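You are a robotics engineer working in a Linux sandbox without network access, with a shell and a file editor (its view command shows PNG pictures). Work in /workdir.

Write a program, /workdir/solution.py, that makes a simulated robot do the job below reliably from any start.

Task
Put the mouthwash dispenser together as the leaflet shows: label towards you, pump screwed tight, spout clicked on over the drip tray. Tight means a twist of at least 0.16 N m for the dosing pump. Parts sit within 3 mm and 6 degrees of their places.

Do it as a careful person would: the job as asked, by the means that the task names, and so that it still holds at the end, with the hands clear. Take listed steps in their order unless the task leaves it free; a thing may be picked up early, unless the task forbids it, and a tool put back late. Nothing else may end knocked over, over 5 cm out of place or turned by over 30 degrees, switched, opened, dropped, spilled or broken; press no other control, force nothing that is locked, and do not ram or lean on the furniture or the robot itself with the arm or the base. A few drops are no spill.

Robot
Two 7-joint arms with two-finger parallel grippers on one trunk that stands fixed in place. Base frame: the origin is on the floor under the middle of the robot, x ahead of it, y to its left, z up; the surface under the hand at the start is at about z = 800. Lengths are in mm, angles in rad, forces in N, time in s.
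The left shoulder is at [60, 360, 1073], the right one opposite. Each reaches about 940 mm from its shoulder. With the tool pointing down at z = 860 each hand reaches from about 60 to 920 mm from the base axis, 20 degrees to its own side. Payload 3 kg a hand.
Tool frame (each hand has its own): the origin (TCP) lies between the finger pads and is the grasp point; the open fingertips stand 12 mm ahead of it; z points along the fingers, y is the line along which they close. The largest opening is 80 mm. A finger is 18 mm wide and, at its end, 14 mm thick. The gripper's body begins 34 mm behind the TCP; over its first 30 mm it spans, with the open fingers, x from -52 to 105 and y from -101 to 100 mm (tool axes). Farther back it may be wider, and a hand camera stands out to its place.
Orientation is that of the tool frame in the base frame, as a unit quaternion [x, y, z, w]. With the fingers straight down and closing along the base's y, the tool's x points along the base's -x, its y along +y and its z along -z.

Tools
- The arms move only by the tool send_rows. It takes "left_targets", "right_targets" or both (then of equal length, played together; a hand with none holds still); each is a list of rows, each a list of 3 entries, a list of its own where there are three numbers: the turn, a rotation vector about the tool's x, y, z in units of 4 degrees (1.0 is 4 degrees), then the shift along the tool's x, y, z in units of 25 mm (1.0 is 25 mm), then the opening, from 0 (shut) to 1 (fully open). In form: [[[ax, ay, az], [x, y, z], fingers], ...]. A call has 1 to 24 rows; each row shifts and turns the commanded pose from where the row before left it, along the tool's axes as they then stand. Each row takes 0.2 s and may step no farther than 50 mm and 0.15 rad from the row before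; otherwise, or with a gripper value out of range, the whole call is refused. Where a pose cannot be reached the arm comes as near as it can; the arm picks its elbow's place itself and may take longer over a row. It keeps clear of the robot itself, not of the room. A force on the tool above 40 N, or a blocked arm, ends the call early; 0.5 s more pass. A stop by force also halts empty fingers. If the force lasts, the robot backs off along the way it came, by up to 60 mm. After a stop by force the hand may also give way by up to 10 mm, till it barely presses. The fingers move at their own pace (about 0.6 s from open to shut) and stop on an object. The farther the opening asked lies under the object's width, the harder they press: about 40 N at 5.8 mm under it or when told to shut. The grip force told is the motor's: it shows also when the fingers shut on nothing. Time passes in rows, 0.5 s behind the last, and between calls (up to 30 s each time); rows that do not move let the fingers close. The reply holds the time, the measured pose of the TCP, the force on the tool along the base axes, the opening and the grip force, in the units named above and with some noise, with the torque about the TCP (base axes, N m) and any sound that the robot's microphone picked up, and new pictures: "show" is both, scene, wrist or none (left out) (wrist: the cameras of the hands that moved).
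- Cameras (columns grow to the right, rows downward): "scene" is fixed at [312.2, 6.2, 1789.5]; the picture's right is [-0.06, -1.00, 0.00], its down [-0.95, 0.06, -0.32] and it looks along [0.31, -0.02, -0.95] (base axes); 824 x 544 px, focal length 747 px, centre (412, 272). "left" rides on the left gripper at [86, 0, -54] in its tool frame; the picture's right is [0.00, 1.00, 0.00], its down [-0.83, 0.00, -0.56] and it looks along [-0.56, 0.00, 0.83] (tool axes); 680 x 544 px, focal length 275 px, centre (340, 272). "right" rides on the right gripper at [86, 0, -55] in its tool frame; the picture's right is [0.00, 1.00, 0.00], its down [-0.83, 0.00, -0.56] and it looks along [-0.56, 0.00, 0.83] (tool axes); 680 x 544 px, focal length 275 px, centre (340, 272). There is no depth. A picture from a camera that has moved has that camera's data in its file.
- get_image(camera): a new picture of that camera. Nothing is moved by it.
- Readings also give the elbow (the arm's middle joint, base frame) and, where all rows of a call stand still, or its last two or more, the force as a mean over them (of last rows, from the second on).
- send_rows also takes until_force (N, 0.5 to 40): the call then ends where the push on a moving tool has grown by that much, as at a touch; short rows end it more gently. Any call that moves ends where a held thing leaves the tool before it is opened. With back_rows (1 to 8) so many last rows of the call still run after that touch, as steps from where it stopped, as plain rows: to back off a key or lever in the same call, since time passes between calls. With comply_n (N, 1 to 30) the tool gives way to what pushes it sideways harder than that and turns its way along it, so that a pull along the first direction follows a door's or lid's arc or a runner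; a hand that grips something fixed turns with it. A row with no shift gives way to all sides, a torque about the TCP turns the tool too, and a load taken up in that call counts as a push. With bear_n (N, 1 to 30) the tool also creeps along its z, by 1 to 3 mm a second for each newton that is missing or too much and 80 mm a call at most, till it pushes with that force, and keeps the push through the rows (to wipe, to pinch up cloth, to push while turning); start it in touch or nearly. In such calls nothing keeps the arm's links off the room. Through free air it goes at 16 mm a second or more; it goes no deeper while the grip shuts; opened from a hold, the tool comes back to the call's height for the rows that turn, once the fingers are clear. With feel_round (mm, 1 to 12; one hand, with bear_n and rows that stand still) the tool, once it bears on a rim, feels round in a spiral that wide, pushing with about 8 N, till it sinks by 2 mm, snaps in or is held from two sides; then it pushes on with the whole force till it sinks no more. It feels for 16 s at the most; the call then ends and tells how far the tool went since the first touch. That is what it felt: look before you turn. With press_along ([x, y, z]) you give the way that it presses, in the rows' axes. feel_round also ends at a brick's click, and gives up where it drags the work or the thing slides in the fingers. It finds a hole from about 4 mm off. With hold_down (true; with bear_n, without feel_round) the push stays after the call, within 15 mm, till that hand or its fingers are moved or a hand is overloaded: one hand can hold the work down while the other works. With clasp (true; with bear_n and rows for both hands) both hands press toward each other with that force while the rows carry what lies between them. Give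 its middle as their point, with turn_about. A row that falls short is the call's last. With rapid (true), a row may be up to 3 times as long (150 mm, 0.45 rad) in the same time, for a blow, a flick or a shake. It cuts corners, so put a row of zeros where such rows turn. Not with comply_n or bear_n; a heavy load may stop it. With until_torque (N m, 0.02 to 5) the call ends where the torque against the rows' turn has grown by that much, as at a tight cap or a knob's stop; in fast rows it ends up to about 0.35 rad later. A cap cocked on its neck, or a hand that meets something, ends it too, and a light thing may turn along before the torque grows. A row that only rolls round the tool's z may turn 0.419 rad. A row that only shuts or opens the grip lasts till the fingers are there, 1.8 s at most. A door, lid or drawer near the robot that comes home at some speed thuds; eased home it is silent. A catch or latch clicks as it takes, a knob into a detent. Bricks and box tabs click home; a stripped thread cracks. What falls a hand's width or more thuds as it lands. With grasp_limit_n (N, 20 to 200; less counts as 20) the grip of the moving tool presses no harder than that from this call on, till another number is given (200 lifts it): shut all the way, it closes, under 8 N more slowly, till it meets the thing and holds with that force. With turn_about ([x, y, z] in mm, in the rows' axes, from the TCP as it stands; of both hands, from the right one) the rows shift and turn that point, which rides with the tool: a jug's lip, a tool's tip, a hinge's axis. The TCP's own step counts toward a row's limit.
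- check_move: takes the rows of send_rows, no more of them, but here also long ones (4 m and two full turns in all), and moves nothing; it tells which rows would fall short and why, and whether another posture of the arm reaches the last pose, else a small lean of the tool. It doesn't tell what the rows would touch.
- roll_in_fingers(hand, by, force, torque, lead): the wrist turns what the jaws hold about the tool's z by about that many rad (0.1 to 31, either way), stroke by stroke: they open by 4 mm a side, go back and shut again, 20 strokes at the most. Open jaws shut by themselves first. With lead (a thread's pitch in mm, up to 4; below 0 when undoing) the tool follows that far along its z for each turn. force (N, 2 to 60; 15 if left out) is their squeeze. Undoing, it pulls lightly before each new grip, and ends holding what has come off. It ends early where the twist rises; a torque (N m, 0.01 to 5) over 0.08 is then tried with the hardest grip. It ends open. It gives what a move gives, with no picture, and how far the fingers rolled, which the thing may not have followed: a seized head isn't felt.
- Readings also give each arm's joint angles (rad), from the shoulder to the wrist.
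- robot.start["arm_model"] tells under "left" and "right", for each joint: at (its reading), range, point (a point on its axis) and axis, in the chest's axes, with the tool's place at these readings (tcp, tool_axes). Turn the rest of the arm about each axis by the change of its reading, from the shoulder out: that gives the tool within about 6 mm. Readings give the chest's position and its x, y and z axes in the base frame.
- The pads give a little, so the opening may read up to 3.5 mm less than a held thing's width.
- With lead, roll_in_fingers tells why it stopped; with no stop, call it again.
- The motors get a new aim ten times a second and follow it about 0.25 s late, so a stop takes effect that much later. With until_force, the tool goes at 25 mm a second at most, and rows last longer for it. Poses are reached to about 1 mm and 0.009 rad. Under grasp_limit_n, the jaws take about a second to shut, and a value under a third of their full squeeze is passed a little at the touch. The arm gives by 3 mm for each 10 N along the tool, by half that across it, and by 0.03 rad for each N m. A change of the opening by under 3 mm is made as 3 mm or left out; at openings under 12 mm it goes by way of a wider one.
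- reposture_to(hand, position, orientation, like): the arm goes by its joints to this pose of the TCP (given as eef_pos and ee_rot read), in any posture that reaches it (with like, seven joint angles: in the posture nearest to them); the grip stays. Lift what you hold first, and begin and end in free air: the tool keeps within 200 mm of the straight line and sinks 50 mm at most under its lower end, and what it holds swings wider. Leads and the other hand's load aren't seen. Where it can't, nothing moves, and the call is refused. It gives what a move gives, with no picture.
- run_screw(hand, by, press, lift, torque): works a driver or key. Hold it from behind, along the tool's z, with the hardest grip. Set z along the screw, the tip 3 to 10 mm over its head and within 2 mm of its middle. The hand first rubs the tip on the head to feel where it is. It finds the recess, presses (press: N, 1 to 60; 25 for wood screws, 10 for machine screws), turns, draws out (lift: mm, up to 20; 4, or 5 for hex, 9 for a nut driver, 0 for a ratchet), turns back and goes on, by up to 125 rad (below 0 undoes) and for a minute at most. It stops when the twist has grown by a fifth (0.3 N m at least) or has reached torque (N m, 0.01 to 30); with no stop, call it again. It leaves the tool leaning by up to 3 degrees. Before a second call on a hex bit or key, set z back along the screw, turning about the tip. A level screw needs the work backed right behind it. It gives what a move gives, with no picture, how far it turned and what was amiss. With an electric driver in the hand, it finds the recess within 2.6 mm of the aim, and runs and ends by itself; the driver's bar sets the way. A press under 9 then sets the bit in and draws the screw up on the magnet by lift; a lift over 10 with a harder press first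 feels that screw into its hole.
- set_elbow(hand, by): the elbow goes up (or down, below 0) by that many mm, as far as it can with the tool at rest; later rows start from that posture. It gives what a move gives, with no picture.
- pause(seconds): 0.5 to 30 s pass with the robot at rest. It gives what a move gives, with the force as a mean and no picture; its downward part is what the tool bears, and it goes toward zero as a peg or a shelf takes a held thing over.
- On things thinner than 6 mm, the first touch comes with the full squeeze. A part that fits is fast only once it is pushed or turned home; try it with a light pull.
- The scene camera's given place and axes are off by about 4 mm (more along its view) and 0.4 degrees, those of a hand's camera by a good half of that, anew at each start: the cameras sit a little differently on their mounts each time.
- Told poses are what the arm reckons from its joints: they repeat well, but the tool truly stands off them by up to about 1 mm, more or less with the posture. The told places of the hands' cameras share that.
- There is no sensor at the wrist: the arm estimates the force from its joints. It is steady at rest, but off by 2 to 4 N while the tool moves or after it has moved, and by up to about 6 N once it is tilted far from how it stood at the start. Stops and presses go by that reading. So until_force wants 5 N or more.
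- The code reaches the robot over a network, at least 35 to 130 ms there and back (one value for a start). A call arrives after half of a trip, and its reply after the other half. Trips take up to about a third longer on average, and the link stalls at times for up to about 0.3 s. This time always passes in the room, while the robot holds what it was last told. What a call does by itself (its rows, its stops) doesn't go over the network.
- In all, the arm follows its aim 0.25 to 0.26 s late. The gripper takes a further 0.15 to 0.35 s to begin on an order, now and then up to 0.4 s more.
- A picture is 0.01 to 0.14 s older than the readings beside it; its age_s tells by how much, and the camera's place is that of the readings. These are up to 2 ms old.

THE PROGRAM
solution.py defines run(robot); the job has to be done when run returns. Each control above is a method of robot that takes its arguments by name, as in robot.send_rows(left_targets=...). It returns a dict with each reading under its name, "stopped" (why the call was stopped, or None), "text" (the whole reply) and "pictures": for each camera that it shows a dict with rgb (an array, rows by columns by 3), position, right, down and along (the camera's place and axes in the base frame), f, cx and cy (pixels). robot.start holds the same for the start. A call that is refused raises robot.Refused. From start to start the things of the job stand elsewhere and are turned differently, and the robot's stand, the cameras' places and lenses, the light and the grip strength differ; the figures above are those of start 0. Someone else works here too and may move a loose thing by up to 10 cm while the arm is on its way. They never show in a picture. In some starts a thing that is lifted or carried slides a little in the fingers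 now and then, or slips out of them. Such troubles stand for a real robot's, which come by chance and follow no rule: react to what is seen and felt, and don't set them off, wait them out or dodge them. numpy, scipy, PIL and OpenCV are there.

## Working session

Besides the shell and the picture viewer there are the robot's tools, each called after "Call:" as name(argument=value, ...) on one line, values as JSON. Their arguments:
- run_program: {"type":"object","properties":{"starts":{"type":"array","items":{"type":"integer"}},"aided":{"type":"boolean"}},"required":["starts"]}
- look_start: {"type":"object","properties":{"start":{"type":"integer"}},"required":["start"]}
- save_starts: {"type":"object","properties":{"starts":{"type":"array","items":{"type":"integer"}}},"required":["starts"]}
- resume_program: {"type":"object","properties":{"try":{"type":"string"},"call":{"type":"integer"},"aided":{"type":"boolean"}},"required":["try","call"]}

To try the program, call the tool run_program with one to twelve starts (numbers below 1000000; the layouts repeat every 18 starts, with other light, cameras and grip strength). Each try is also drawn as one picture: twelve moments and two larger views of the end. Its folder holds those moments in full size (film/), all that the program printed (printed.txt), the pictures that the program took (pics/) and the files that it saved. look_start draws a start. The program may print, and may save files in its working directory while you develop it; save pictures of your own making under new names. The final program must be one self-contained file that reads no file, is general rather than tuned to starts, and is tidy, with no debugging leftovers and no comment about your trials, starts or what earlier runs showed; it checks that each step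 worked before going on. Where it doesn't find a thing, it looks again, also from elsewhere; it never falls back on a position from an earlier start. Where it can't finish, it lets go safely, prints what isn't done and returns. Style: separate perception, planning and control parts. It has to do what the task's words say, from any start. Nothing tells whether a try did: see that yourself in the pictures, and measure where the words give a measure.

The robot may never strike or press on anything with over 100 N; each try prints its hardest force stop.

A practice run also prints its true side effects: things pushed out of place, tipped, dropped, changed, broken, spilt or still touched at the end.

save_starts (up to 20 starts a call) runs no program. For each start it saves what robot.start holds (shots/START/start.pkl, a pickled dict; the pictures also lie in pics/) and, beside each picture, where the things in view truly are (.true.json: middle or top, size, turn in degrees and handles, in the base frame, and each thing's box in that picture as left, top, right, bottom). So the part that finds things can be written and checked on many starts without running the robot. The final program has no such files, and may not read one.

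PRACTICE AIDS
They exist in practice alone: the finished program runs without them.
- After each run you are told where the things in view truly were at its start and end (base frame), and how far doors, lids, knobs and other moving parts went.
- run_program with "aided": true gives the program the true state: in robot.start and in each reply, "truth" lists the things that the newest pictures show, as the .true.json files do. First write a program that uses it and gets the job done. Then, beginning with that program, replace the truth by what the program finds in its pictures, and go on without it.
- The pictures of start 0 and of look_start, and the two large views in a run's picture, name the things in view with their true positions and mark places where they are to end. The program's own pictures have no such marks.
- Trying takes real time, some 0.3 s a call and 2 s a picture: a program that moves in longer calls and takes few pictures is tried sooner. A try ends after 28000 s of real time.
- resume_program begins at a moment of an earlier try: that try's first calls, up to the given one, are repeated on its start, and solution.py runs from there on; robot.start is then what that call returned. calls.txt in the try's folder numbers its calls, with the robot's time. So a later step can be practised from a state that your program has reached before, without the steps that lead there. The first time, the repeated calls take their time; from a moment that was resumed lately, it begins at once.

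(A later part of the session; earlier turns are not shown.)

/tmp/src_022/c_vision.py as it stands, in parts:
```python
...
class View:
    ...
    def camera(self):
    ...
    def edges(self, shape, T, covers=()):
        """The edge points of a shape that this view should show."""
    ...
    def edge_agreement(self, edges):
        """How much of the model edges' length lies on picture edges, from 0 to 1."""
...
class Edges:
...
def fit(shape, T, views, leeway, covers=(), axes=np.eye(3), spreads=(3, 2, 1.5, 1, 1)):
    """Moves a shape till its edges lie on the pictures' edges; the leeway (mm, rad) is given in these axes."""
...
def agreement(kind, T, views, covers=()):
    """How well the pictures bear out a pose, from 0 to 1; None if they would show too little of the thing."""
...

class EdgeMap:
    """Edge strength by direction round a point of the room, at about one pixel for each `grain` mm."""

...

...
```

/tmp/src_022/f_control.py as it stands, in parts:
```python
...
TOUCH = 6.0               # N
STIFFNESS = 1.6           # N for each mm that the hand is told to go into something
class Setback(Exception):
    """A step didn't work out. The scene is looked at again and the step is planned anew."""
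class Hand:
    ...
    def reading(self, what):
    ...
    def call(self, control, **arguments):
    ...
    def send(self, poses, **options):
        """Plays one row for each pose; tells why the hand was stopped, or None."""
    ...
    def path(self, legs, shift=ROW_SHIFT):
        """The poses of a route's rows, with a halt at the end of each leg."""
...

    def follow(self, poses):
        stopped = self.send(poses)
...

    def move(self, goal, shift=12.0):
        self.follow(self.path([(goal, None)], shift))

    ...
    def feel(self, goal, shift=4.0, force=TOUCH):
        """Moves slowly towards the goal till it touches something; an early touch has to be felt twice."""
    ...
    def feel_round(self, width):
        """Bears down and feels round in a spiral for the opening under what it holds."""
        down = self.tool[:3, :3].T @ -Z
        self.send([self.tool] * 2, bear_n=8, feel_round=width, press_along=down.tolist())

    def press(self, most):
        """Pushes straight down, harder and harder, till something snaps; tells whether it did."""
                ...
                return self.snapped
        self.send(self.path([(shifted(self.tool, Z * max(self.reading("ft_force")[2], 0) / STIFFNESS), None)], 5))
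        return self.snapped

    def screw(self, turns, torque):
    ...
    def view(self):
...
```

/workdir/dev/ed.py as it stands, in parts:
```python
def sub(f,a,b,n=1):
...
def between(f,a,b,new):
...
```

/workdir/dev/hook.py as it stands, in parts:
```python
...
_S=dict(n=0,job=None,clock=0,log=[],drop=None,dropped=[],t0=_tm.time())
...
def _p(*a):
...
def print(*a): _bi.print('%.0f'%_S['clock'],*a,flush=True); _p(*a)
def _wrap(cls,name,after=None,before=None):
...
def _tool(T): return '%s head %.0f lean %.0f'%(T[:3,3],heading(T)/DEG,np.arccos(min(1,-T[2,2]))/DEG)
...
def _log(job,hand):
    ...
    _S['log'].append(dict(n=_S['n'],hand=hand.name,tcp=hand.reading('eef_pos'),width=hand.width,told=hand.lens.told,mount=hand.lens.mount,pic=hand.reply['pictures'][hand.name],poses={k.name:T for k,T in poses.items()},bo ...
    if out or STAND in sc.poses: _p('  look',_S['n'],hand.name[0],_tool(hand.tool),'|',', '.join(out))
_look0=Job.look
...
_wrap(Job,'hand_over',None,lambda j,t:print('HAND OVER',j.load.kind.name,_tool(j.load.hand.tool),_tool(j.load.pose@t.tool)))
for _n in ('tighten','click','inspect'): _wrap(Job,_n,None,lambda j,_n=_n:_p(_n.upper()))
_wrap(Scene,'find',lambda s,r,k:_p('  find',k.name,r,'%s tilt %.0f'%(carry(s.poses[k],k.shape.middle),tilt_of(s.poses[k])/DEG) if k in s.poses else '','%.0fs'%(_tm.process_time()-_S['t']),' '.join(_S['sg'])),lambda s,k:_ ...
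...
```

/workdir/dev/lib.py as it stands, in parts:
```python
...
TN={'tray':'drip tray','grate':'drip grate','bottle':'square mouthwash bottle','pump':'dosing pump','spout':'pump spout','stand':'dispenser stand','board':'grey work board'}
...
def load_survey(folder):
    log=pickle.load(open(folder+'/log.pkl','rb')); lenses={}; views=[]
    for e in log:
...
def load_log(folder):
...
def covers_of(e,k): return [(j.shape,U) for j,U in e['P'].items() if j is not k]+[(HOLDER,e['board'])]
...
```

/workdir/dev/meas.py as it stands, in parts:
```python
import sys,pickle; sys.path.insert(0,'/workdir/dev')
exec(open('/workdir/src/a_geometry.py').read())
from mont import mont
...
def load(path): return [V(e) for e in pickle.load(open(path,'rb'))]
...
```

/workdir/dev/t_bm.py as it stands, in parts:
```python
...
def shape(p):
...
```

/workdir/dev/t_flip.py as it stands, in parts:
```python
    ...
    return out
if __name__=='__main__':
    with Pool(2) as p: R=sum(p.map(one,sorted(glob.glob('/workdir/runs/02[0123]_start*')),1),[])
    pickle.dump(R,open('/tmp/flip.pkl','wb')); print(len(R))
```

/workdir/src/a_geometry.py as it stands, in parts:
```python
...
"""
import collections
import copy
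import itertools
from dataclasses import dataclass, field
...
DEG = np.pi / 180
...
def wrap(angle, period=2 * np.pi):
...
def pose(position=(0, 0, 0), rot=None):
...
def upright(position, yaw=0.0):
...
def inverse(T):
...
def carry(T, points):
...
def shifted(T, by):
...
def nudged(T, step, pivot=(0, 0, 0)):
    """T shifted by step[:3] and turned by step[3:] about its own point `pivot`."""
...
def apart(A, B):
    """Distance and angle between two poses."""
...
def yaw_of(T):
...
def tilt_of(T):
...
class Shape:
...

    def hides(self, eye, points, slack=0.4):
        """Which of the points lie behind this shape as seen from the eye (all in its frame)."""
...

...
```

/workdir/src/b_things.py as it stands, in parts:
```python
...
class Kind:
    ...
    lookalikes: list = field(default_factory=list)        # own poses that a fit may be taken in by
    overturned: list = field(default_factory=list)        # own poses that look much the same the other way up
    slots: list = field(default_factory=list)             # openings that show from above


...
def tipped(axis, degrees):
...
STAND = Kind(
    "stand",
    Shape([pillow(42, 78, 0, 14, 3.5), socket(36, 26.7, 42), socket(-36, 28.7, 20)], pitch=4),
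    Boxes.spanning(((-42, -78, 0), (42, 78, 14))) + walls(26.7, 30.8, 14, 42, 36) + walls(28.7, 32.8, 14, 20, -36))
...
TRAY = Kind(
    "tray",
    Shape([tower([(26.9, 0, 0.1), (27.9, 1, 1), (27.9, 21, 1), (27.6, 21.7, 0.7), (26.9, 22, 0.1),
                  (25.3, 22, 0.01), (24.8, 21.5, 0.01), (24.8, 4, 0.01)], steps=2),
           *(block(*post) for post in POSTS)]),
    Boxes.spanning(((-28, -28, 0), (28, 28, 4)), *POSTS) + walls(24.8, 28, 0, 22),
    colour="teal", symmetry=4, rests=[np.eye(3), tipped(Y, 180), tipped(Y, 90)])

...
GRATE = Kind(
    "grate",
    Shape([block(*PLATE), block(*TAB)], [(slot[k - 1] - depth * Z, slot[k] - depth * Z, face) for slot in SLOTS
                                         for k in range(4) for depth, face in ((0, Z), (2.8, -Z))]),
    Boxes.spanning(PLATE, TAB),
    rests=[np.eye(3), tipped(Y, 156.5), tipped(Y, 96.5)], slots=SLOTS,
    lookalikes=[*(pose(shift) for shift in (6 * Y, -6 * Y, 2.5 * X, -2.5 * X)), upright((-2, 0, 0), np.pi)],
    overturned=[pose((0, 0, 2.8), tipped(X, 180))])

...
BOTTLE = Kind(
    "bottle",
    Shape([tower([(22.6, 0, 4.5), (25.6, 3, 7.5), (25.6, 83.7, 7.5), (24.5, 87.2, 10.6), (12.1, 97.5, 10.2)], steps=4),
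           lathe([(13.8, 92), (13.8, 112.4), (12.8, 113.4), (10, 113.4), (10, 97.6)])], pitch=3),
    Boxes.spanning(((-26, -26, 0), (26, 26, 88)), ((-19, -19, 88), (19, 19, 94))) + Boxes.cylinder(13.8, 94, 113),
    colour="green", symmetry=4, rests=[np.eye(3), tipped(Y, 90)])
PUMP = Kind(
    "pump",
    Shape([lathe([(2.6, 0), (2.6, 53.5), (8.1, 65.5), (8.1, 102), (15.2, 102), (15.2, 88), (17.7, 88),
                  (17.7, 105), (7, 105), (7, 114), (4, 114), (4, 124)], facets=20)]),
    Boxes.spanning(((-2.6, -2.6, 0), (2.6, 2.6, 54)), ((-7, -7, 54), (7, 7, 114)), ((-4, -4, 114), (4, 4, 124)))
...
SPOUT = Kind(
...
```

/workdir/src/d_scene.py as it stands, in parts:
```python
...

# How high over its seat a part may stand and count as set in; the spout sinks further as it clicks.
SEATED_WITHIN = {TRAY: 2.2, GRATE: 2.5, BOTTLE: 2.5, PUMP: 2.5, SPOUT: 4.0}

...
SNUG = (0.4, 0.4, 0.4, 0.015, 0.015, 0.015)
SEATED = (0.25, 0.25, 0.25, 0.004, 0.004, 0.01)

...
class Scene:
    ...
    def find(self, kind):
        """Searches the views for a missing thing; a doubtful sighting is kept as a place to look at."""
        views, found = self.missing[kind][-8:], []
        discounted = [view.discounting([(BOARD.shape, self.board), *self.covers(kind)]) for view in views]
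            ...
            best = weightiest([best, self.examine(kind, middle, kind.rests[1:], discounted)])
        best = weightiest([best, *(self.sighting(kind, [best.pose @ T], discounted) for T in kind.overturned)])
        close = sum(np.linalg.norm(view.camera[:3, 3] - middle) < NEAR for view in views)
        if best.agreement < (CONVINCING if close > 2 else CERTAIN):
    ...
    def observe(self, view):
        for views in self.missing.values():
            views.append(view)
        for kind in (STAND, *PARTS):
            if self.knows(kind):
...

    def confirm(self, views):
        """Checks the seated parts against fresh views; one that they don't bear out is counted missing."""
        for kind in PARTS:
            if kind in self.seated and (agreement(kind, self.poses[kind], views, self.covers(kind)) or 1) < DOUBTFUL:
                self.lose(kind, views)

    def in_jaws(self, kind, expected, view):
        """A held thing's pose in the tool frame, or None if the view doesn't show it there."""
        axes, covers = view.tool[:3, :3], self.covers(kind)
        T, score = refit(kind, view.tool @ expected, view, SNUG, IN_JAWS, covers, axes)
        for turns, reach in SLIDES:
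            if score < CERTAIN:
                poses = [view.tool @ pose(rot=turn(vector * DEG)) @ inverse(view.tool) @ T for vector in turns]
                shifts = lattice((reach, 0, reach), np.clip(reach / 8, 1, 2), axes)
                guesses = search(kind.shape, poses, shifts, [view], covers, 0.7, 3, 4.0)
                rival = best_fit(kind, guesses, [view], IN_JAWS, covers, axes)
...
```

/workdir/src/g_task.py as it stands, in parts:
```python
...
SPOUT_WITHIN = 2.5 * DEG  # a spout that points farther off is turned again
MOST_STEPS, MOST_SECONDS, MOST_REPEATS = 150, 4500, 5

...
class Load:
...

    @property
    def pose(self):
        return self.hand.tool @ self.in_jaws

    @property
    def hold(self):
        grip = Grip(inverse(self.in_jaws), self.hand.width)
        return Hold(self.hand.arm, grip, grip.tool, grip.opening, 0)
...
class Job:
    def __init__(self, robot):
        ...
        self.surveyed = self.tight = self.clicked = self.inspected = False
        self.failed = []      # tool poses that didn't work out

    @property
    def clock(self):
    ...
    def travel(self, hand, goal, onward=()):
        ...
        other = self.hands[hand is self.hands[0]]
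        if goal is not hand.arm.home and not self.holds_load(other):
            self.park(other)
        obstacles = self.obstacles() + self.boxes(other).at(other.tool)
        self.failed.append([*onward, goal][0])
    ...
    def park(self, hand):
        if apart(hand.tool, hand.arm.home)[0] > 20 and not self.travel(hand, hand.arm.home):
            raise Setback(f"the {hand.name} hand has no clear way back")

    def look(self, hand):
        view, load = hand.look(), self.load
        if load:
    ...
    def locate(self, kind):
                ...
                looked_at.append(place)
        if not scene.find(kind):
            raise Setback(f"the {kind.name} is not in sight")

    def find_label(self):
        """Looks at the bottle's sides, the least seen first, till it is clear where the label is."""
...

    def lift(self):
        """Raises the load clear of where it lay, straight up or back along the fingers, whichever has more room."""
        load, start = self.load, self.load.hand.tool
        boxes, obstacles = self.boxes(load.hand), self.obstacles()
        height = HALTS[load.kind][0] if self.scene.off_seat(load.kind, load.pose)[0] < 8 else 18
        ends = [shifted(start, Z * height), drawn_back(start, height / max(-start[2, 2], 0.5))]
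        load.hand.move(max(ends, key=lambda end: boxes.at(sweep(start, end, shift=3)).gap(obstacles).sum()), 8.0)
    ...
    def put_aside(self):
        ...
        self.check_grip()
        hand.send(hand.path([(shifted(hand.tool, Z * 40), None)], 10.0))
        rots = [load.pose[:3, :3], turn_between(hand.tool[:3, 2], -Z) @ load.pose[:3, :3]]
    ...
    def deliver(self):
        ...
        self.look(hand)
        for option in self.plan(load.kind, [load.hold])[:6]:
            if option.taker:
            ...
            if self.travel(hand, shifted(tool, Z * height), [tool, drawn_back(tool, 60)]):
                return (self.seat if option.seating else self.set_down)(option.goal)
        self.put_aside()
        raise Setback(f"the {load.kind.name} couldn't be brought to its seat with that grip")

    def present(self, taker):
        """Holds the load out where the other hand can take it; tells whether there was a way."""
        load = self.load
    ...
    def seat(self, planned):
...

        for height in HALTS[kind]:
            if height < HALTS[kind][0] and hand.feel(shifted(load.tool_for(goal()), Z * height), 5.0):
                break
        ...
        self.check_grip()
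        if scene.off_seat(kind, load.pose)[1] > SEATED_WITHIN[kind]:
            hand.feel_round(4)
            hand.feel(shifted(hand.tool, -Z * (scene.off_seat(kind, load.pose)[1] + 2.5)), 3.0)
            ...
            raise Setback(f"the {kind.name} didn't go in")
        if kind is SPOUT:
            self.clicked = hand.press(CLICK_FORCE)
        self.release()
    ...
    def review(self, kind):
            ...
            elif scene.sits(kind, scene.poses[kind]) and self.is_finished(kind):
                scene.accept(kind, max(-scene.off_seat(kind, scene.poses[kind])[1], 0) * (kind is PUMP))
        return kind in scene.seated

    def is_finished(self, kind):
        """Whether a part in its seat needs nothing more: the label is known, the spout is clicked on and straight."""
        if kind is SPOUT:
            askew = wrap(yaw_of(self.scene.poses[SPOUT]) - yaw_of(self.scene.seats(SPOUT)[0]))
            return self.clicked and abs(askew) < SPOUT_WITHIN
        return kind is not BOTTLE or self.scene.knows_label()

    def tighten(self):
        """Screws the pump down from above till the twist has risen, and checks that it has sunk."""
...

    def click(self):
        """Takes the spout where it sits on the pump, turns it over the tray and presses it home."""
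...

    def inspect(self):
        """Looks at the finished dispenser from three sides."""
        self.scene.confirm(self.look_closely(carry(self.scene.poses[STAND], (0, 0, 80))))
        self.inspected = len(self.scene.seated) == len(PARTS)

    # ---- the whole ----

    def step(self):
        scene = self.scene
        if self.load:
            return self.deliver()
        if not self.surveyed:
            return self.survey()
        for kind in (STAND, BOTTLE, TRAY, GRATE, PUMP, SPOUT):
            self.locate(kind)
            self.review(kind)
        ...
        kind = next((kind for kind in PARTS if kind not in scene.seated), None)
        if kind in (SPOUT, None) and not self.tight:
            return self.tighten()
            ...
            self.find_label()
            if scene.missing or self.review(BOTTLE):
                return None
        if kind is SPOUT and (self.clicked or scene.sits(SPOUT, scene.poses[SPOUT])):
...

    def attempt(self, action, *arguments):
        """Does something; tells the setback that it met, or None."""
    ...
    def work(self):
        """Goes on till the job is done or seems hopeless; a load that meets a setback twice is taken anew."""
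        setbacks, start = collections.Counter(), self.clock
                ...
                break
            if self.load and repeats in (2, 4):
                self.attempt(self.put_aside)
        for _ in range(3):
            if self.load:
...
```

View /workdir/v/a.png

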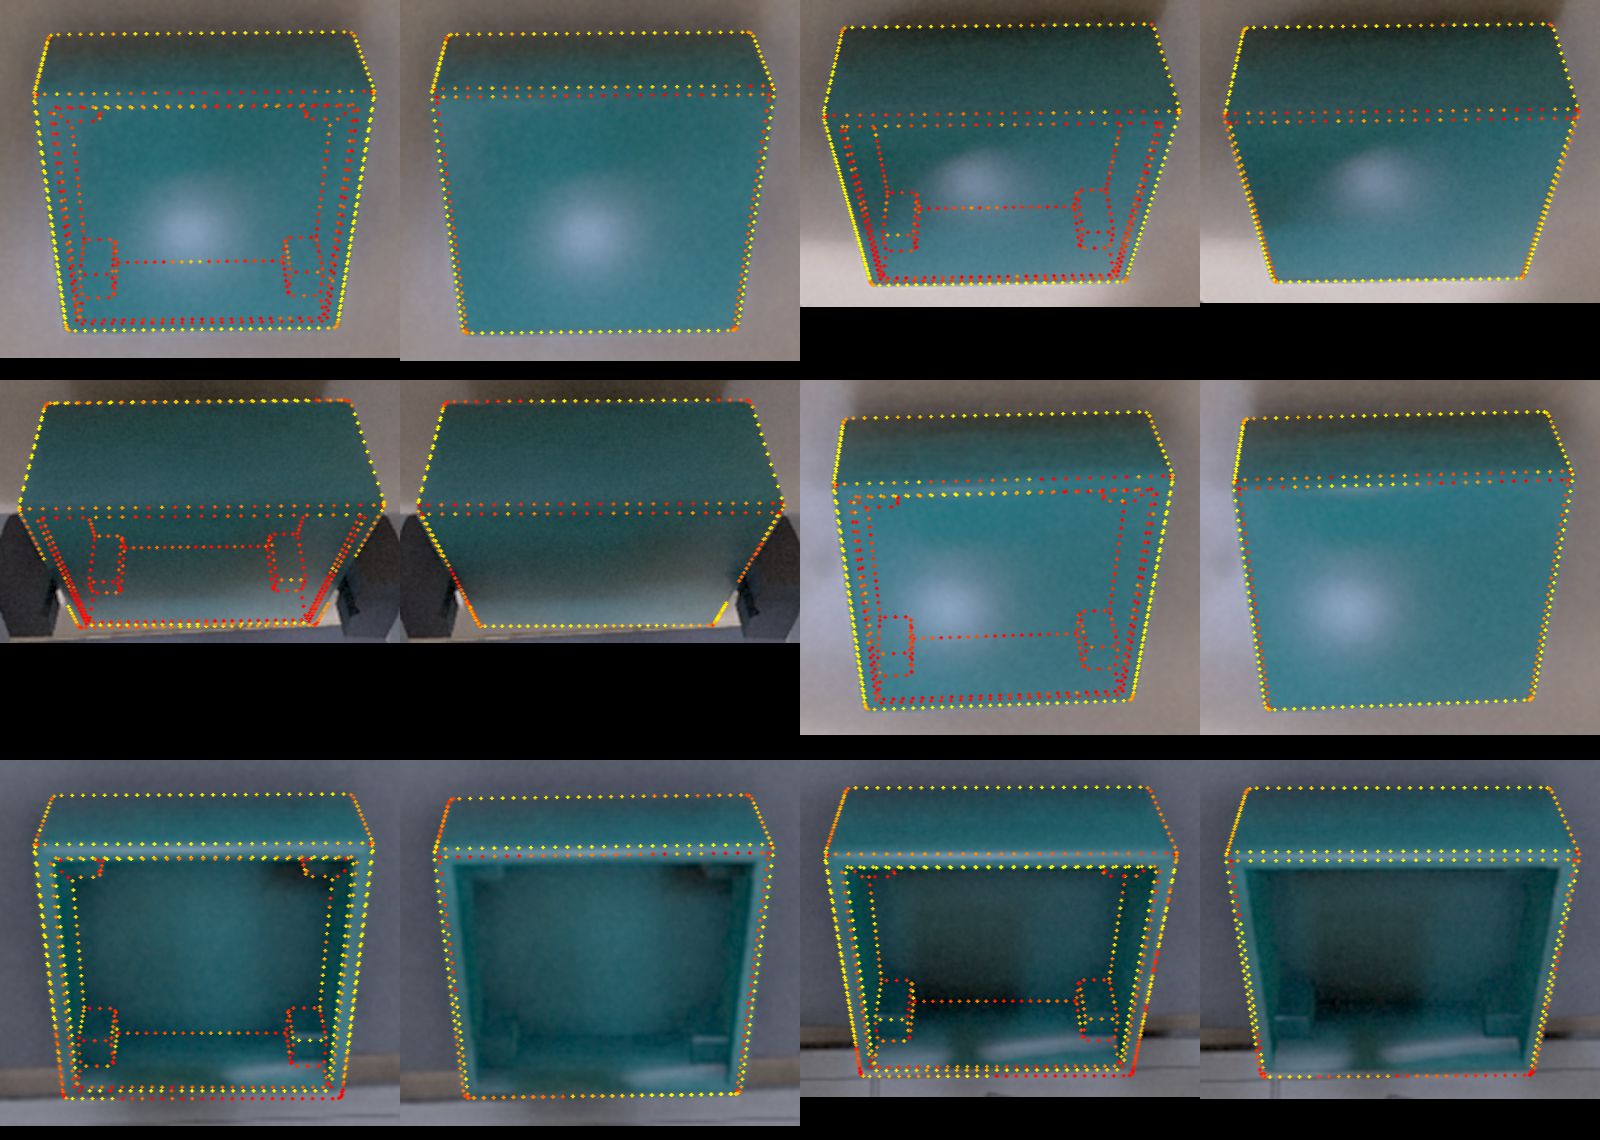

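```bash
cd /workdir/dev && export OMP_NUM_THREADS=1 && cat > t_flip2.py <<'E'
from lib import *
from multiprocessing import Pool
FL=pose((0,0,22),tipped(X,180))
def ev(T,v,cov):
    T=fit(TRAY.shape,T,[v],(1.5,1.5,1.5,.05,.05,.05),cov,spreads=(2,1.5,1)); e=v.edges(TRAY.shape,T,cov)
    inner=np.abs(carry(inverse(T),e.points)[:,:2]).max(1)<25
    e=Edges(*(a[inner] for a in vars(e).values()))
    return v.edge_agreement(e),e.lengths.sum()
def one(f):
    out=[]
    if not os.path.exists(f+'/log.pkl'): return out
    log=load_log(f); k=TRAY
    for n,e in log.items():
        t=e['truth'].get(TN[k.name]); 
        if k not in e['P'] or not t or k.name in e.get('missing',[]): continue
        if 'grate' in e.get('seated',{}): continue
        T=e['P'][k]; v=e['view']; dist=np.linalg.norm(carry(T,k.shape.middle)-v.camera[:3,3])
        if dist>NEAR or np.linalg.norm(carry(T,k.shape.middle)-t['centre'])>4: continue
        if abs(tilt_of(T)/DEG-t.get('tilt',0))>60: T=T@FL
        cov=covers_of(e,k)
        out.append((f[-11:],n,e['load']==k.name,t.get('tilt',0),dist,*ev(T,v,cov),*ev(T@FL,v,cov)))
    return out
if __name__=='__main__':
    with Pool(2) as p: R=sum(p.map(one,sorted(glob.glob('/workdir/runs/02[0123]_start*')),1),[])
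    pickle.dump(R,open('/tmp/flip2.pkl','wb')); print(len(R))
    a=np.array([r[5] for r in R if r[6]>100 and r[3]<60]); print('true open',len(a),np.percentile(a,[0,1,5,25,50,75]).round(2).tolist())
    b=np.array([r[7] for r in R if r[8]>100]); print('false open',len(b),np.percentile(b,[25,50,75,95,100]).round(2).tolist())
    for r in sorted([r for r in R if r[6]>100],key=lambda r:r[5])[:25]: print(r[:4],'%.0f %.2f %.0f | %.2f %.0f'%r[4:])
    print()
    for r in sorted([r for r in R if r[8]>100],key=lambda r:-r[7])[:12]: print(r[:4],'%.0f %.2f %.0f | %.2f %.0f'%r[4:])
E
time python t_flip2.py
```

```text
852
true open 640 [0.15, 0.28, 0.39, 0.5, 0.61, 0.68]
false open 27 [0.15, 0.19, 0.29, 0.37, 0.54]
('020_start59', 30, False, 0) 98 0.15 138 | 0.00 0
('023_start92', 58, True, 105) 106 0.23 1171 | 0.00 0
('023_start92', 59, True, 105) 106 0.23 1171 | 0.00 0
('021_start66', 36, False, 0) 241 0.25 141 | 0.00 0
('022_start77', 84, False, 0) 62 0.27 1055 | 0.00 0
('022_start77', 85, False, 0) 62 0.27 1055 | 0.00 0
('022_start77', 53, False, 0) 61 0.27 1057 | 0.00 0
('022_start77', 44, False, 0) 60 0.28 1075 | 0.00 0
('020_start56', 29, False, 0) 136 0.28 216 | 0.00 0
('021_start63', 23, False, 0) 83 0.28 1225 | 0.00 0
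('020_start59', 43, False, 0) 147 0.29 151 | 0.00 0
('020_start59', 44, False, 0) 142 0.30 106 | 0.00 0
('022_start77', 69, False, 0) 61 0.30 1071 | 0.00 0
('021_start63', 22, False, 0) 93 0.30 1109 | 0.00 0
('021_start68', 47, False, 0) 77 0.31 533 | 0.00 0
('021_start69', 27, True, 1) 112 0.32 428 | 0.00 0
('022_start76', 14, True, 12) 101 0.34 720 | 0.00 0
('020_start54', 11, True, 0) 108 0.35 789 | 0.00 0
('021_start70', 14, True, 0) 104 0.35 364 | 0.00 0
('021_start69', 25, True, 34) 111 0.35 428 | 0.00 0
('021_start69', 26, True, 0) 112 0.36 428 | 0.00 0
('021_start63', 11, True, 15) 106 0.36 815 | 0.00 0
('021_start67', 11, True, 12) 115 0.36 759 | 0.00 0
('021_start71', 15, True, 0) 108 0.36 814 | 0.00 0
('023_start85', 14, True, 12) 109 0.36 800 | 0.00 0

('023_start92', 87, False, 180) 127 0.00 0 | 0.54 252
('023_start92', 88, False, 180) 131 0.00 0 | 0.37 241
('023_start92', 89, False, 180) 131 0.00 0 | 0.35 242
('023_start92', 106, False, 180) 127 0.00 0 | 0.34 265
('023_start92', 99, False, 180) 127 0.00 0 | 0.31 258
('023_start92', 97, False, 180) 127 0.00 0 | 0.30 258
('023_start92', 98, False, 180) 125 0.00 0 | 0.30 328
('023_start92', 90, False, 180) 131 0.00 0 | 0.27 254
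('021_start69', 21, False, 90) 167 0.00 0 | 0.23 510
('021_start69', 22, False, 90) 135 0.00 0 | 0.21 643
('023_start92', 83, False, 180) 148 0.00 0 | 0.20 718
('023_start92', 63, False, 180) 160 0.00 0 | 0.20 701
real	0m30.830s
user	0m52.326s
sys	0m5.204s
```

```bash
cd /workdir && cp -r src /tmp/src_023 && python - <<'E'
import sys; sys.path.insert(0,'dev')
from ed import *
# --- way up
sub('a_geometry.py','''    def hides(self, eye, points, slack=0.4):''','''    def within(self, low, high):
        """The same surface with only the edges that lie in this box."""
        shape, inside = copy.copy(self), ((self.points > low) & (self.points < high)).all(1)
        for name in ("points", "tangents", "normals", "crease", "lengths"):
            setattr(shape, name, getattr(self, name)[inside])
        return shape

    def hides(self, eye, points, slack=0.4):''')
sub('b_things.py','''    overturned: list = field(default_factory=list)        # own poses that look much the same the other way up
''','''    overturned: np.ndarray = None                         # an own pose that looks much the same the other way up,
    telltale: tuple = ()                                  # and a box round the edges that tell the two apart
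''')
sub('b_things.py','''    colour="teal", symmetry=4, rests=[np.eye(3), tipped(Y, 180), tipped(Y, 90)])''','''    colour="teal", symmetry=4, rests=[np.eye(3), tipped(Y, 180), tipped(Y, 90)],
    overturned=pose((0, 0, 22), tipped(X, 180)), telltale=((-25, -25, 0), (25, 25, 22)))''')
sub('b_things.py','''    overturned=[pose((0, 0, 2.8), tipped(X, 180))])''','''    overturned=pose((0, 0, 2.8), tipped(X, 180)), telltale=((0, -13, 3), (25, 13, 23)))''')
sub('c_vision.py','''class EdgeMap:''','''def way_up_evidence(kind, T, views, covers):
    """How much the pictures speak for (over 0) or against the edges that tell which way up a thing is."""
    shown = [(view, view.edges(kind.shape.within(*kind.telltale), T, covers)) for view in views]
    return sum(edges.lengths.sum() * (view.edge_agreement(edges) - 0.26) for view, edges in shown)


class EdgeMap:''')
sub('d_scene.py','''        best = weightiest([best, *(self.sighting(kind, [best.pose @ T], discounted) for T in kind.overturned)])
''','''        if kind.telltale:
            near, twin = self.clearest(kind, best.pose, discounted), best.pose @ kind.overturned
            best = max(best, self.sighting(kind, [twin], discounted),
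                       key=lambda sighting: way_up_evidence(kind, sighting.pose, near, self.covers(kind)))
''')
E
cd dev; export OMP_NUM_THREADS=1; python - <<'E' > /tmp/idx.txt
import pickle
C=pickle.load(open('cases.pkl','rb'))
print(*[i for i,c in enumerate(C) if c['kind'] in('tray','grate')])
E
cat /tmp/idx.txt; time python t_cases.py $(cat /tmp/idx.txt) | cut -c1-125
```

```text
0 1 2 3 6 7 11 12 14 15 20 21 24 25 26 29 30 34 35 36 37 40 41 42 46 47 48 49 55 56 57 62 63 64 71 72 75 76 80 81 82 83 84 90 91 95 98 99 105 106 107 110 111 118 122 123 124 125 126 127 128
 0 start60 tray   15 z818 tilt  12/ 10 off   8 | found OK err 0.9 good 0.79 bad -0.09 n4 5s +0.79:1.08 +0.79:0.50 +0.79:0.50
 1 start60 grate  27 z823 tilt   8/  7 off  16 | found OK err 1.3 good 0.85 bad 0.55 n4 8s +0.85:0.98 -0.55:0.84
 2 start61 tray   12 z820 tilt   0/  0 off  24 | found OK err 0.8 good 0.83 bad 0.00 n4 5s +0.83:1.07 +0.71:0.51 +0.80:0.50
 3 start61 grate  24 z822 tilt  13/ 13 off  30 | found OK err 0.5 good 0.81 bad 0.46 n4 9s +0.81:0.95
 6 start62 tray   15 z820 tilt   0/  0 off  45 | found OK err 1.1 good 0.77 bad 0.59 n5 7s -0.59:1.09 +0.77:1.08 -0.56:0.51 +
 7 start62 grate  27 z824 tilt   8/  8 off  21 | found OK err 1.5 good 0.70 bad 0.32 n4 8s +0.70:0.96
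11 start63 tray   12 z834 tilt   0/  2 off   2 | found OK err 1.2 good 0.77 bad 0.00 n3 3s +0.77:1.08 +0.51:0.49 +0.54:0.46
12 start63 grate  18 z824 tilt  10/ 10 off   1 | found OK err 0.9 good 0.74 bad 0.43 n4 7s +0.74:0.97
14 start64 tray   12 z834 tilt   0/  1 off   1 | found OK err 1.5 good 0.84 bad 0.00 n3 3s +0.84:1.08 +0.57:0.46 +0.58:0.46
15 start64 grate  18 z849 tilt   0/  0 off   1 | found OK err 0.7 good 0.86 bad 0.56 n3 5s +0.86:0.82 -0.56:0.68
20 start65 tray   15 z820 tilt   0/  1 off  24 | found OK err 1.0 good 0.84 bad 0.00 n4 5s +0.84:1.12 +0.80:0.47 +0.80:0.47
21 start65 grate  26 z820 tilt   0/  0 off  14 | found OK err 2.3 good 0.81 bad 0.55 n4 8s +0.81:0.96 -0.55:0.90
24 start66 tray   15 z862 tilt   0/  1 off  47 | found OK err 1.2 good 0.78 bad 0.51 n10 18s -0.51:1.05 +0.76:1.03 +0.78:0.50
25 start66 grate  26 z820 tilt   0/  1 off  56 | found OK err 1.1 good 0.82 bad 0.59 n4 8s +0.82:0.96 -0.55:0.86 -0.59:0.84
26 start66 grate  33 z811 tilt   0/  1 off  28 | found OK err 1.2 good 0.82 bad 0.39 n4 9s +0.82:1.00
29 start67 tray   12 z862 tilt   0/  1 off  61 | found OK err 0.7 good 0.62 bad 0.34 n19 87s +0.62:1.05 +0.57:0.50 +0.62:1.05
30 start67 grate  24 z849 tilt   0/  1 off   1 | found OK err 0.5 good 0.81 bad 0.58 n3 6s +0.81:0.83 -0.58:0.71
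34 start68 tray   26 z862 tilt   0/  3 off  30 | found OK err 1.0 good 0.71 bad 0.02 n4 6s +0.69:1.02 +0.71:0.51 +0.71:0.51
35 start68 grate  35 z820 tilt   0/  1 off  56 | found OK err 1.1 good 0.86 bad 0.55 n5 12s +0.86:0.96 -0.55:0.92
36 start68 grate  42 z820 tilt   0/  1 off  14 | found OK err 0.9 good 0.85 bad 0.57 n4 8s +0.85:0.93 -0.57:0.89
37 start68 grate  48 z811 tilt   0/  1 off   8 | found OK err 0.6 good 0.75 bad 0.46 n4 8s +0.75:0.99
40 start69 tray   18 z837 tilt  90/ 89 off  41 | found OK err 1.3 good 0.80 bad 0.40 n11 21s +0.80:0.44 +0.80:0.44 +0.75:0.76
41 start69 grate  30 z820 tilt   0/  0 off  42 | found OK err 0.5 good 0.81 bad 0.58 n4 11s +0.81:0.97 -0.58:0.85
42 start69 grate  38 z849 tilt   0/  0 off   1 | found OK err 0.3 good 0.81 bad 0.57 n3 6s +0.81:0.85 -0.57:0.71
46 start70 tray   15 z838 tilt   7/  7 off  11 | found OK err 1.3 good 0.67 bad 0.60 n4 5s -0.60:1.09 +0.67:1.10 +0.63:0.51
47 start70 grate  26 z835 tilt  55/ 55 off  31 | found OK err 1.0 good 0.61 bad 0.36 n19 107s +0.61:0.73
48 start70 grate  55 z830 tilt  28/130 off  48 | NONE  WRONG err 166.4 good 0.00 bad 0.44 n19 117s 
49 start71 tray   16 z834 tilt   0/  2 off   1 | found OK err 0.7 good 0.76 bad 0.00 n3 3s +0.76:1.06 +0.57:0.51 +0.56:0.49
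55 start72 tray   12 z838 tilt   7/  7 off   3 | found OK err 0.6 good 0.68 bad 0.00 n4 5s +0.63:1.12 +0.68:1.11 +0.65:0.54 +
56 start72 grate  23 z825 tilt   9/  9 off   2 | found OK err 0.8 good 0.82 bad 0.39 n4 8s +0.82:0.98
57 start72 grate  29 z825 tilt  10/ 10 off   7 | found OK err 1.0 good 0.82 bad 0.45 n4 8s +0.82:0.98
62 start73 tray   13 z834 tilt   0/  1 off   1 | found OK err 0.3 good 0.84 bad 0.00 n3 3s +0.84:1.09 +0.58:0.52 +0.57:0.50
63 start73 grate  19 z820 tilt   0/  0 off  14 | found OK err 0.5 good 0.86 bad 0.61 n4 8s +0.86:0.97 -0.61:0.86
64 start73 grate  23 z820 tilt   0/  0 off  67 | found OK err 0.9 good 0.88 bad 0.56 n5 13s +0.88:0.93 -0.56:0.90
71 start74 tray   18 z834 tilt   0/  1 off   1 | found OK err 0.6 good 0.81 bad 0.00 n3 3s +0.81:1.08 +0.52:0.47 +0.54:0.50
72 start74 grate  24 z829 tilt  17/ 17 off  48 | found OK err 0.8 good 0.78 bad 0.32 n5 10s +0.78:0.96
75 start76 tray   15 z818 tilt  11/ 11 off   3 | found OK err 1.1 good 0.80 bad 0.74 n4 5s +0.80:1.02 -0.74:0.55 +0.78:0.52
76 start76 grate  27 z826 tilt  12/ 11 off  14 | found OK err 0.9 good 0.75 bad 0.52 n4 8s +0.75:0.94 -0.52:0.89
80 start77 tray   16 z830 tilt  25/ 25 off  28 | found OK err 0.3 good 0.81 bad 0.71 n4 5s +0.81:1.04 -0.71:0.51 +0.80:0.55
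81 start77 grate  27 z862 tilt   0/  1 off  14 | found OK err 0.7 good 0.60 bad 0.59 n18 81s +0.60:0.98 +0.60:0.98 -0.59:0.86
82 start77 grate  32 z862 tilt   0/  0 off   9 | found OK err 0.7 good 0.57 bad 0.56 n18 84s +0.57:0.94 +0.56:0.94 +0.56:0.94
83 start78 tray   13 z834 tilt   0/  1 off   1 | found OK err 0.8 good 0.84 bad 0.00 n3 3s +0.84:1.07 +0.58:0.51 +0.60:0.48
84 start78 grate  19 z820 tilt   0/  0 off 158 | found OK err 0.4 good 0.76 bad 0.44 n5 12s +0.76:0.88
90 start79 tray   12 z834 tilt   0/  1 off   1 | found OK err 0.5 good 0.80 bad 0.00 n3 3s +0.80:1.09 +0.54:0.49
91 start79 grate  18 z811 tilt   0/  0 off  13 | found OK err 0.5 good 0.79 bad 0.22 n4 8s +0.79:0.95
95 start80 grate  19 z825 tilt  11/ 12 off   3 | found OK err 0.7 good 0.83 bad 0.55 n4 8s +0.83:0.94 -0.54:0.88 -0.55:0.84
98 start81 tray   19 z834 tilt   0/  1 off   1 | found OK err 1.1 good 0.85 bad 0.52 n3 3s +0.85:1.09 -0.52:0.46 +0.63:0.48
99 start81 grate  25 z811 tilt 157/156 off  60 | found OK err 1.1 good 0.87 bad 0.79 n4 9s -0.79:0.95 +0.87:0.88
105 start82 tray   18 z820 tilt   0/  1 off  51 | found OK err 1.4 good 0.76 bad 0.51 n5 8s -0.51:1.06 +0.76:1.08 +0.70:0.52 
106 start82 tray   24 z820 tilt   0/  2 off   2 | found OK err 1.0 good 0.75 bad 0.53 n4 6s +0.75:1.04 -0.53:0.54 +0.75:0.53
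107 start82 grate  36 z820 tilt   0/  1 off   7 | found OK err 0.3 good 0.80 bad 0.55 n4 9s +0.80:1.00 -0.55:0.86
110 start83 tray   12 z830 tilt  24/ 23 off  54 | found OK err 0.9 good 0.70 bad 0.36 n5 8s +0.70:1.02 +0.63:0.50 +0.66:0.53
111 start83 grate  28 z832 tilt  95/ 95 off  57 | found OK err 0.5 good 0.72 bad 0.55 n12 26s +0.72:0.88 +0.72:0.88 -0.55:0.8
118 start90 grate  18 z820 tilt   0/  1 off  85 | found OK err 0.5 good 0.79 bad 0.49 n5 13s +0.79:0.93
122 start92 tray   18 z832 tilt  30/ 31 off  30 | found OK err 0.5 good 0.78 bad 0.34 n14 29s +0.77:0.51 +0.78:0.96
123 start92 tray   60 z811 tilt 180/179 off   2 | found OK err 0.7 good 0.81 bad 0.00 n11 21s +0.61:1.08 +0.61:1.08 +0.61:1.0
124 start92 tray   68 z820 tilt 180/178 off   5 | found OK err 0.5 good 0.82 bad 0.13 n11 20s +0.63:1.12 +0.63:1.12 +0.63:1.1
125 start92 tray   76 z811 tilt 180/180 off   4 | found OK err 1.3 good 0.80 bad 0.00 n11 21s +0.55:1.12 +0.55:1.12 +0.55:1.1
126 start92 grate  20 z820 tilt   0/  0 off   1 | NONE  OK err 0.8 good 0.02 bad 0.26 n12 86s 
127 start92 grate  91 z811 tilt   0/  0 off   1 | found OK err 0.9 good 0.84 bad 0.35 n4 9s +0.84:0.93
128 start92 grate  100 z811 tilt   0/  0 off   5 | found OK err 1.2 good 0.82 bad 0.26 n4 8s +0.82:0.93
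real	9m29.694s
user	17m38.071s
sys	0m4.678s
```

```bash
cd /workdir && python - <<'E'
import sys; sys.path.insert(0,'dev')
from ed import *
# --- scene
sub('d_scene.py','''# How high over its seat a part may stand and count as set in; the spout sinks further as it clicks.
SEATED_WITHIN = {TRAY: 2.2, GRATE: 2.5, BOTTLE: 2.5, PUMP: 2.5, SPOUT: 4.0}''','''# How high over its seat a part may stand and count as set in; the pump and the spout are driven home afterwards.
SEATED_WITHIN = {TRAY: 2.2, GRATE: 2.5, BOTTLE: 2.5, PUMP: 10.0, SPOUT: 4.0}''')
sub('d_scene.py','''        views, found = self.missing[kind][-8:], []''','''        views, found = self.missing[kind], []''')
sub('d_scene.py','''        for views in self.missing.values():
            views.append(view)
''','''        for views in self.missing.values():
            views[:] = [*views[-7:], view]
''')
between('d_scene.py','''    def confirm(self, views):''','''    def in_jaws(''','''    def confirm(self, views):
        """Checks the seated parts against fresh views; one that they don't bear out is counted missing."""
        for kind in PARTS:
            if kind in self.seated:
                evidence = kind, self.poses[kind], views, self.covers(kind)
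                overturned = kind is TRAY and GRATE not in self.seated and way_up_evidence(*evidence) < 0
                if overturned or (agreement(*evidence) or 1) < DOUBTFUL:
                    self.lose(kind, views)

    def reopen(self, kind, views):
        """Measures a seated part's turn anew, and no longer takes it for granted that it sits right."""
        del self.seated[kind]
        self.put(kind, fit(kind.shape, self.poses[kind], views, SWIVEL, self.covers(kind)))

''')
sub('d_scene.py','''SEATED = (0.25''','''SWIVEL = (2, 2, 1, 0.01, 0.01, 0.1)
SEATED = (0.25''')
# --- control
between('f_control.py','''    def follow(self, poses):''','''    def move(self''','''    def follow(self, poses, may_correct=True):
        stopped = self.send(poses)
        if stopped:
            raise Setback(f"the {self.name} hand was stopped: {stopped}")
        distance, angle = apart(self.tool, poses[-1])
        if distance > 5 or angle > 3 * DEG:
            if not may_correct or distance > 15 or np.linalg.norm(self.reading("ft_force")) > 2 * TOUCH:
                raise Setback(f"the {self.name} hand fell short by {distance:.0f} mm")
            self.follow(self.path([(poses[-1], None)], 5.0), may_correct=False)

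''')
sub('f_control.py','''press_along=down.tolist())
''','''press_along=down.tolist())
        self.relax()
''')
sub('f_control.py','''        self.send(self.path([(shifted(self.tool, Z * max(self.reading("ft_force")[2], 0) / STIFFNESS), None)], 5))
        return self.snapped
''','''        self.relax()
        return self.snapped

    def relax(self):
        """Takes back a downward push."""
        self.send(self.path([(shifted(self.tool, Z * max(self.reading("ft_force")[2], 0) / STIFFNESS), None)], 5.0))

    def untwist(self):
        """Brings the arm back to its plain posture; the hand has to be in free air."""
        tool = self.tool
        with contextlib.suppress(Setback):
            self.reply = self.call("reposture_to", hand=self.name, position=tool[:3, 3].tolist(),
                                   orientation=Rotation.from_matrix(tool[:3, :3]).as_quat().tolist(),
                                   like=self.arm.solve(tool[None])[0][0].tolist())
''')
sub('f_control.py','''    @property
    def boxes(self):''','''    @property
    def twist(self):
        """How far the upper arm is turned out of the plain posture."""
        return abs(self.reading("joint angles")[2])

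    @property
    def boxes(self):''')
sub('a_geometry.py','import collections\n','import collections\nimport contextlib\n')
# --- task
sub('g_task.py','MOST_STEPS, MOST_SECONDS, MOST_REPEATS = 150, 4500, 5','MOST_STEPS, MOST_SECONDS, MOST_REPEATS = 200, 4500, 5')
sub('g_task.py','''        self.failed = []      # tool poses that didn't work out
''','''        self.failed = []      # tool poses that didn't work out
        self.unfound = set()  # things that were searched for in vain
''')
sub('g_task.py','''        if goal is not hand.arm.home and not self.holds_load(other):
            self.park(other)
''','''        if goal is not hand.arm.home:
            if not self.holds_load(other):
                self.park(other)
            if not self.holds_load(hand) and hand.twist > 1.0:
                self.park(hand)
''')
sub('g_task.py','''            raise Setback(f"the {hand.name} hand has no clear way back")
''','''            raise Setback(f"the {hand.name} hand has no clear way back")
        if hand.twist > 0.3:
            hand.untwist()
''')
sub('g_task.py','''        if not scene.find(kind):
            raise Setback(f"the {kind.name} is not in sight")
''','''        if not scene.find(kind):
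            self.unfound.add(kind)
            raise Setback(f"the {kind.name} is not in sight")
''')
sub('g_task.py','''    def lift(self):''','''    def rise(self, least):
        """How far the load has to go up: this much, or more if it is in its seat."""
        sideways, upwards, _ = self.scene.off_seat(self.load.kind, self.load.pose)
        return max(least, HALTS[self.load.kind][0] - upwards if sideways < 8 else 0)

    def lift(self):''')
sub('g_task.py','''        boxes, obstacles = self.boxes(load.hand), self.obstacles()
        height = HALTS[load.kind][0] if self.scene.off_seat(load.kind, load.pose)[0] < 8 else 18
''','''        boxes, obstacles, height = self.boxes(load.hand), self.obstacles(), self.rise(18)
''')
sub('g_task.py','shifted(hand.tool, Z * 40), None)], 10.0))','shifted(hand.tool, Z * self.rise(40)), None)], 10.0))')
sub('g_task.py','''        for option in self.plan(load.kind, [load.hold])[:6]:''','''        options = self.plan(load.kind, [load.hold])
        for option in options[:6]:''')
sub('g_task.py','''                return (self.seat if option.seating else self.set_down)(option.goal)
        self.put_aside()
''','''                return (self.seat if option.seating else self.set_down)(option.goal)
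        if options and hand.twist > 0.3:
            self.park(hand)
        else:
            self.put_aside()
''')
between('g_task.py','''        if scene.off_seat(kind, load.pose)[1] > SEATED_WITHIN[kind]:
            hand.feel_round(4)''','''        if kind is SPOUT:
            self.clicked = hand.press''','''        if height_left() > min(SEATED_WITHIN[kind], 4):
            hand.feel_round(4)
            hand.feel(shifted(hand.tool, -Z * (height_left() + 2.5)), 3.0)
            self.check_grip()
        if height_left() > SEATED_WITHIN[kind]:
            hand.move(shifted(hand.tool, Z * self.rise(0)), 8.0)
            raise Setback(f"the {kind.name} didn't go in")
''')
sub('g_task.py','''        for height in HALTS[kind]:
            if height <''','''        def height_left():
            return 0.0 if kind is SPOUT and hand.snapped else scene.off_seat(kind, load.pose)[1]

        for height in HALTS[kind]:
            if height <''')
sub('g_task.py','''            hand.move(shifted(hand.tool, Z * self.rise(0)), 8.0)''','''            hand.move(shifted(hand.tool, Z * (HALTS[kind][0] - height_left())), 8.0)''')
sub('g_task.py','''scene.accept(kind, max(-scene.off_seat(kind, scene.poses[kind])[1], 0) * (kind is PUMP))''','''scene.accept(kind, -scene.off_seat(kind, scene.poses[kind])[1] * (kind is PUMP))''')
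between('g_task.py','''    def inspect(self):''','''    # ---- the whole''','''    def inspect(self):
        """Looks at the dispenser from three sides; a part that doesn't sit right no longer counts as seated."""
        scene = self.scene
        views = self.look_closely(carry(scene.poses[STAND], (0, 0, 80)))
        scene.confirm(views)
        if views and SPOUT in scene.seated:
            scene.reopen(SPOUT, views)
            self.review(SPOUT)
        self.inspected = not self.undone()

''')
between('g_task.py','''        for kind in (STAND, BOTTLE, TRAY, GRATE, PUMP, SPOUT):
            self.locate''','''        if kind in (SPOUT, None) and''','''        kind = next((kind for kind in PARTS if not self.review(kind)), None)
        for thing in (STAND, BOTTLE, TRAY, GRATE, PUMP, SPOUT):
            if thing in scene.missing and (thing in (STAND, BOTTLE, kind) or thing not in self.unfound):
                return self.locate(thing)
''')
sub('g_task.py','''            if scene.missing or self.review(BOTTLE):
                return None''','''            if BOTTLE in scene.missing or self.review(BOTTLE):
                return None''')
sub('g_task.py','''            if self.load and repeats in (2, 4):
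                self.attempt(self.put_aside)
''','''            if repeats in (2, 4):
                self.attempt(self.start_afresh)
''')
sub('g_task.py','''        """Goes on till the job is done or seems hopeless; a load that meets a setback twice is taken anew."""''','''        """Goes on till the job is done or seems hopeless."""''')
sub('g_task.py','''    def attempt(self, action, *arguments):''','''    def start_afresh(self):
        """For a setback that keeps coming: lays the load down and checks what has been put together."""
        if self.load:
            self.put_aside()
        if self.scene.seated and self.scene.knows(STAND):
            self.inspect()

    def attempt(self, action, *arguments):''')
# --- hook
sub('/workdir/dev/hook.py',"_tool(hand.tool),'|'","_tool(hand.tool),'j3 %.1f'%hand.reading('joint angles')[2],'|'")
open('/workdir/dev/hook.py','a').write('''_wrap(Hand,'untwist',lambda h,r:_p('   untwisted',h.name,h.reading('joint angles'),h.reply['stopped']),lambda h:_p('   untwist',h.name,h.reading('joint angles')))
_wrap(Scene,'reopen',lambda s,r,k,v:_p('   reopen %.1f'%(wrap(yaw_of(s.poses[k])-yaw_of(s.seats(k)[0]))/DEG),s.off_seat(k,s.poses[k])))
''')
E
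sed -n '/def step/,/def work/p' src/g_task.py; dev/build.sh
```

```text
    def step(self):
        scene = self.scene
        if self.load:
            return self.deliver()
        if not self.surveyed:
            return self.survey()
        kind = next((kind for kind in PARTS if not self.review(kind)), None)
        for thing in (STAND, BOTTLE, TRAY, GRATE, PUMP, SPOUT):
            if thing in scene.missing and (thing in (STAND, BOTTLE, kind) or thing not in self.unfound):
                return self.locate(thing)
        if kind in (SPOUT, None) and not self.tight:
            return self.tighten()
        if kind is None:
            return self.inspect()
        if kind is BOTTLE and not scene.knows_label():
            self.find_label()
            if BOTTLE in scene.missing or self.review(BOTTLE):
                return None
        if kind is SPOUT and (self.clicked or scene.sits(SPOUT, scene.poses[SPOUT])):
            return self.click()
        return self.take(kind)

    def start_afresh(self):
        """For a setback that keeps coming: lays the load down and checks what has been put together."""
        if self.load:
            self.put_aside()
        if self.scene.seated and self.scene.knows(STAND):
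            self.inspect()

    def attempt(self, action, *arguments):
        """Does something; tells the setback that it met, or None."""
        try:
            action(*arguments)
        except Setback as setback:
            print(f"Setback: {setback}.")
            return str(setback)
        return None

    def work(self):
real	0m0.976s
user	0m1.008s
sys	0m0.103s
```

```bash
cd /workdir && python - <<'E'
import sys; sys.path.insert(0,'dev')
from ed import *
between('d_scene.py','''    def reopen(self''','''    def in_jaws(''','''    def spout_askew(self, views=()):
        """By how much the spout on the pump is turned out of true, as last seen or as these views show it."""
        T = fit(SPOUT.shape, self.poses[SPOUT], views, SWIVEL, self.covers(SPOUT)) if views else self.poses[SPOUT]
        return wrap(yaw_of(T) - yaw_of(self.seats(SPOUT)[0]))

''')
between('g_task.py','''    def is_finished(self''','''    def tighten(''','''    def is_finished(self, kind):
        """Whether a part in its seat needs nothing more: the bottle's label is known, the spout is clicked on."""
        return {BOTTLE: self.scene.knows_label(), SPOUT: self.clicked}.get(kind, True)

''')
between('g_task.py','''    def click(self):''','''    # ---- the whole''','''    def click(self, askew):
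        """Takes the spout where it sits on the pump, turns it true and presses it home."""
        self.scene.seated.pop(SPOUT, None)
        self.grasp(SPOUT, [hold for hold in self.holds_on(SPOUT) if hold.grip.seats(SPOUT)])
        load = self.load
        load.hand.move(load.tool_for(nudged(load.pose, (0, 0, 0, 0, 0, -askew))))
        self.clicked = self.clicked or load.hand.press(CLICK_FORCE)
        self.release()
        if not self.review(SPOUT):
            raise Setback("the spout doesn't sit right")

    def inspect(self):
        """Looks at the dispenser from three sides; a part that isn't seen in its seat no longer counts as seated."""
        scene = self.scene
        views = self.look_closely(carry(scene.poses[STAND], (0, 0, 80)))
        scene.confirm(views)
        askew = scene.spout_askew(views) if SPOUT in scene.seated else 0.0
        if abs(askew) > SPOUT_WITHIN:
            self.click(askew)
        else:
            self.inspected = not self.undone()

''')
sub('g_task.py','return self.click()','return self.click(scene.spout_askew())')
s=open('dev/hook.py').read()
i=s.index("_wrap(Scene,'reopen'")
s=s[:i]+"_wrap(Scene,'spout_askew',lambda s,r,v=():_p('   askew %.1f'%(r/DEG),len(v)))\n"
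s=s.replace("lambda j,_n=_n:_p(_n.upper())","lambda j,*a,_n=_n:_p(_n.upper())")
s+='''
if 'askew' in _DROP:
    _seats0=Scene.seats
    def _seats(sc,kind):
        r=_seats0(sc,kind); j=_S['job']
        return [r[0]@upright((0,0,0),_S.setdefault('ask',_S['rng'].choice([-14,-4,4,14,-25])*DEG))] if kind is SPOUT and not j.clicked else r
    Scene.seats=_seats
'''
open('dev/hook.py','w').write(s)
E
grep -n "def nudged" -A6 src/a_geometry.py; dev/build.sh "askew"
```

```text
76:def nudged(T, step, pivot=(0, 0, 0)):
77-    """T shifted by step[:3] and turned by step[3:] about its own point `pivot`."""
78-    centre = carry(T, pivot)
79-    rot = turn(step[3:6])
80-    return pose(centre + step[:3] + rot @ (T[:3, 3] - centre), rot @ T[:3, :3])
81-
82-
real	0m0.869s
user	0m0.922s
sys	0m0.111s
```

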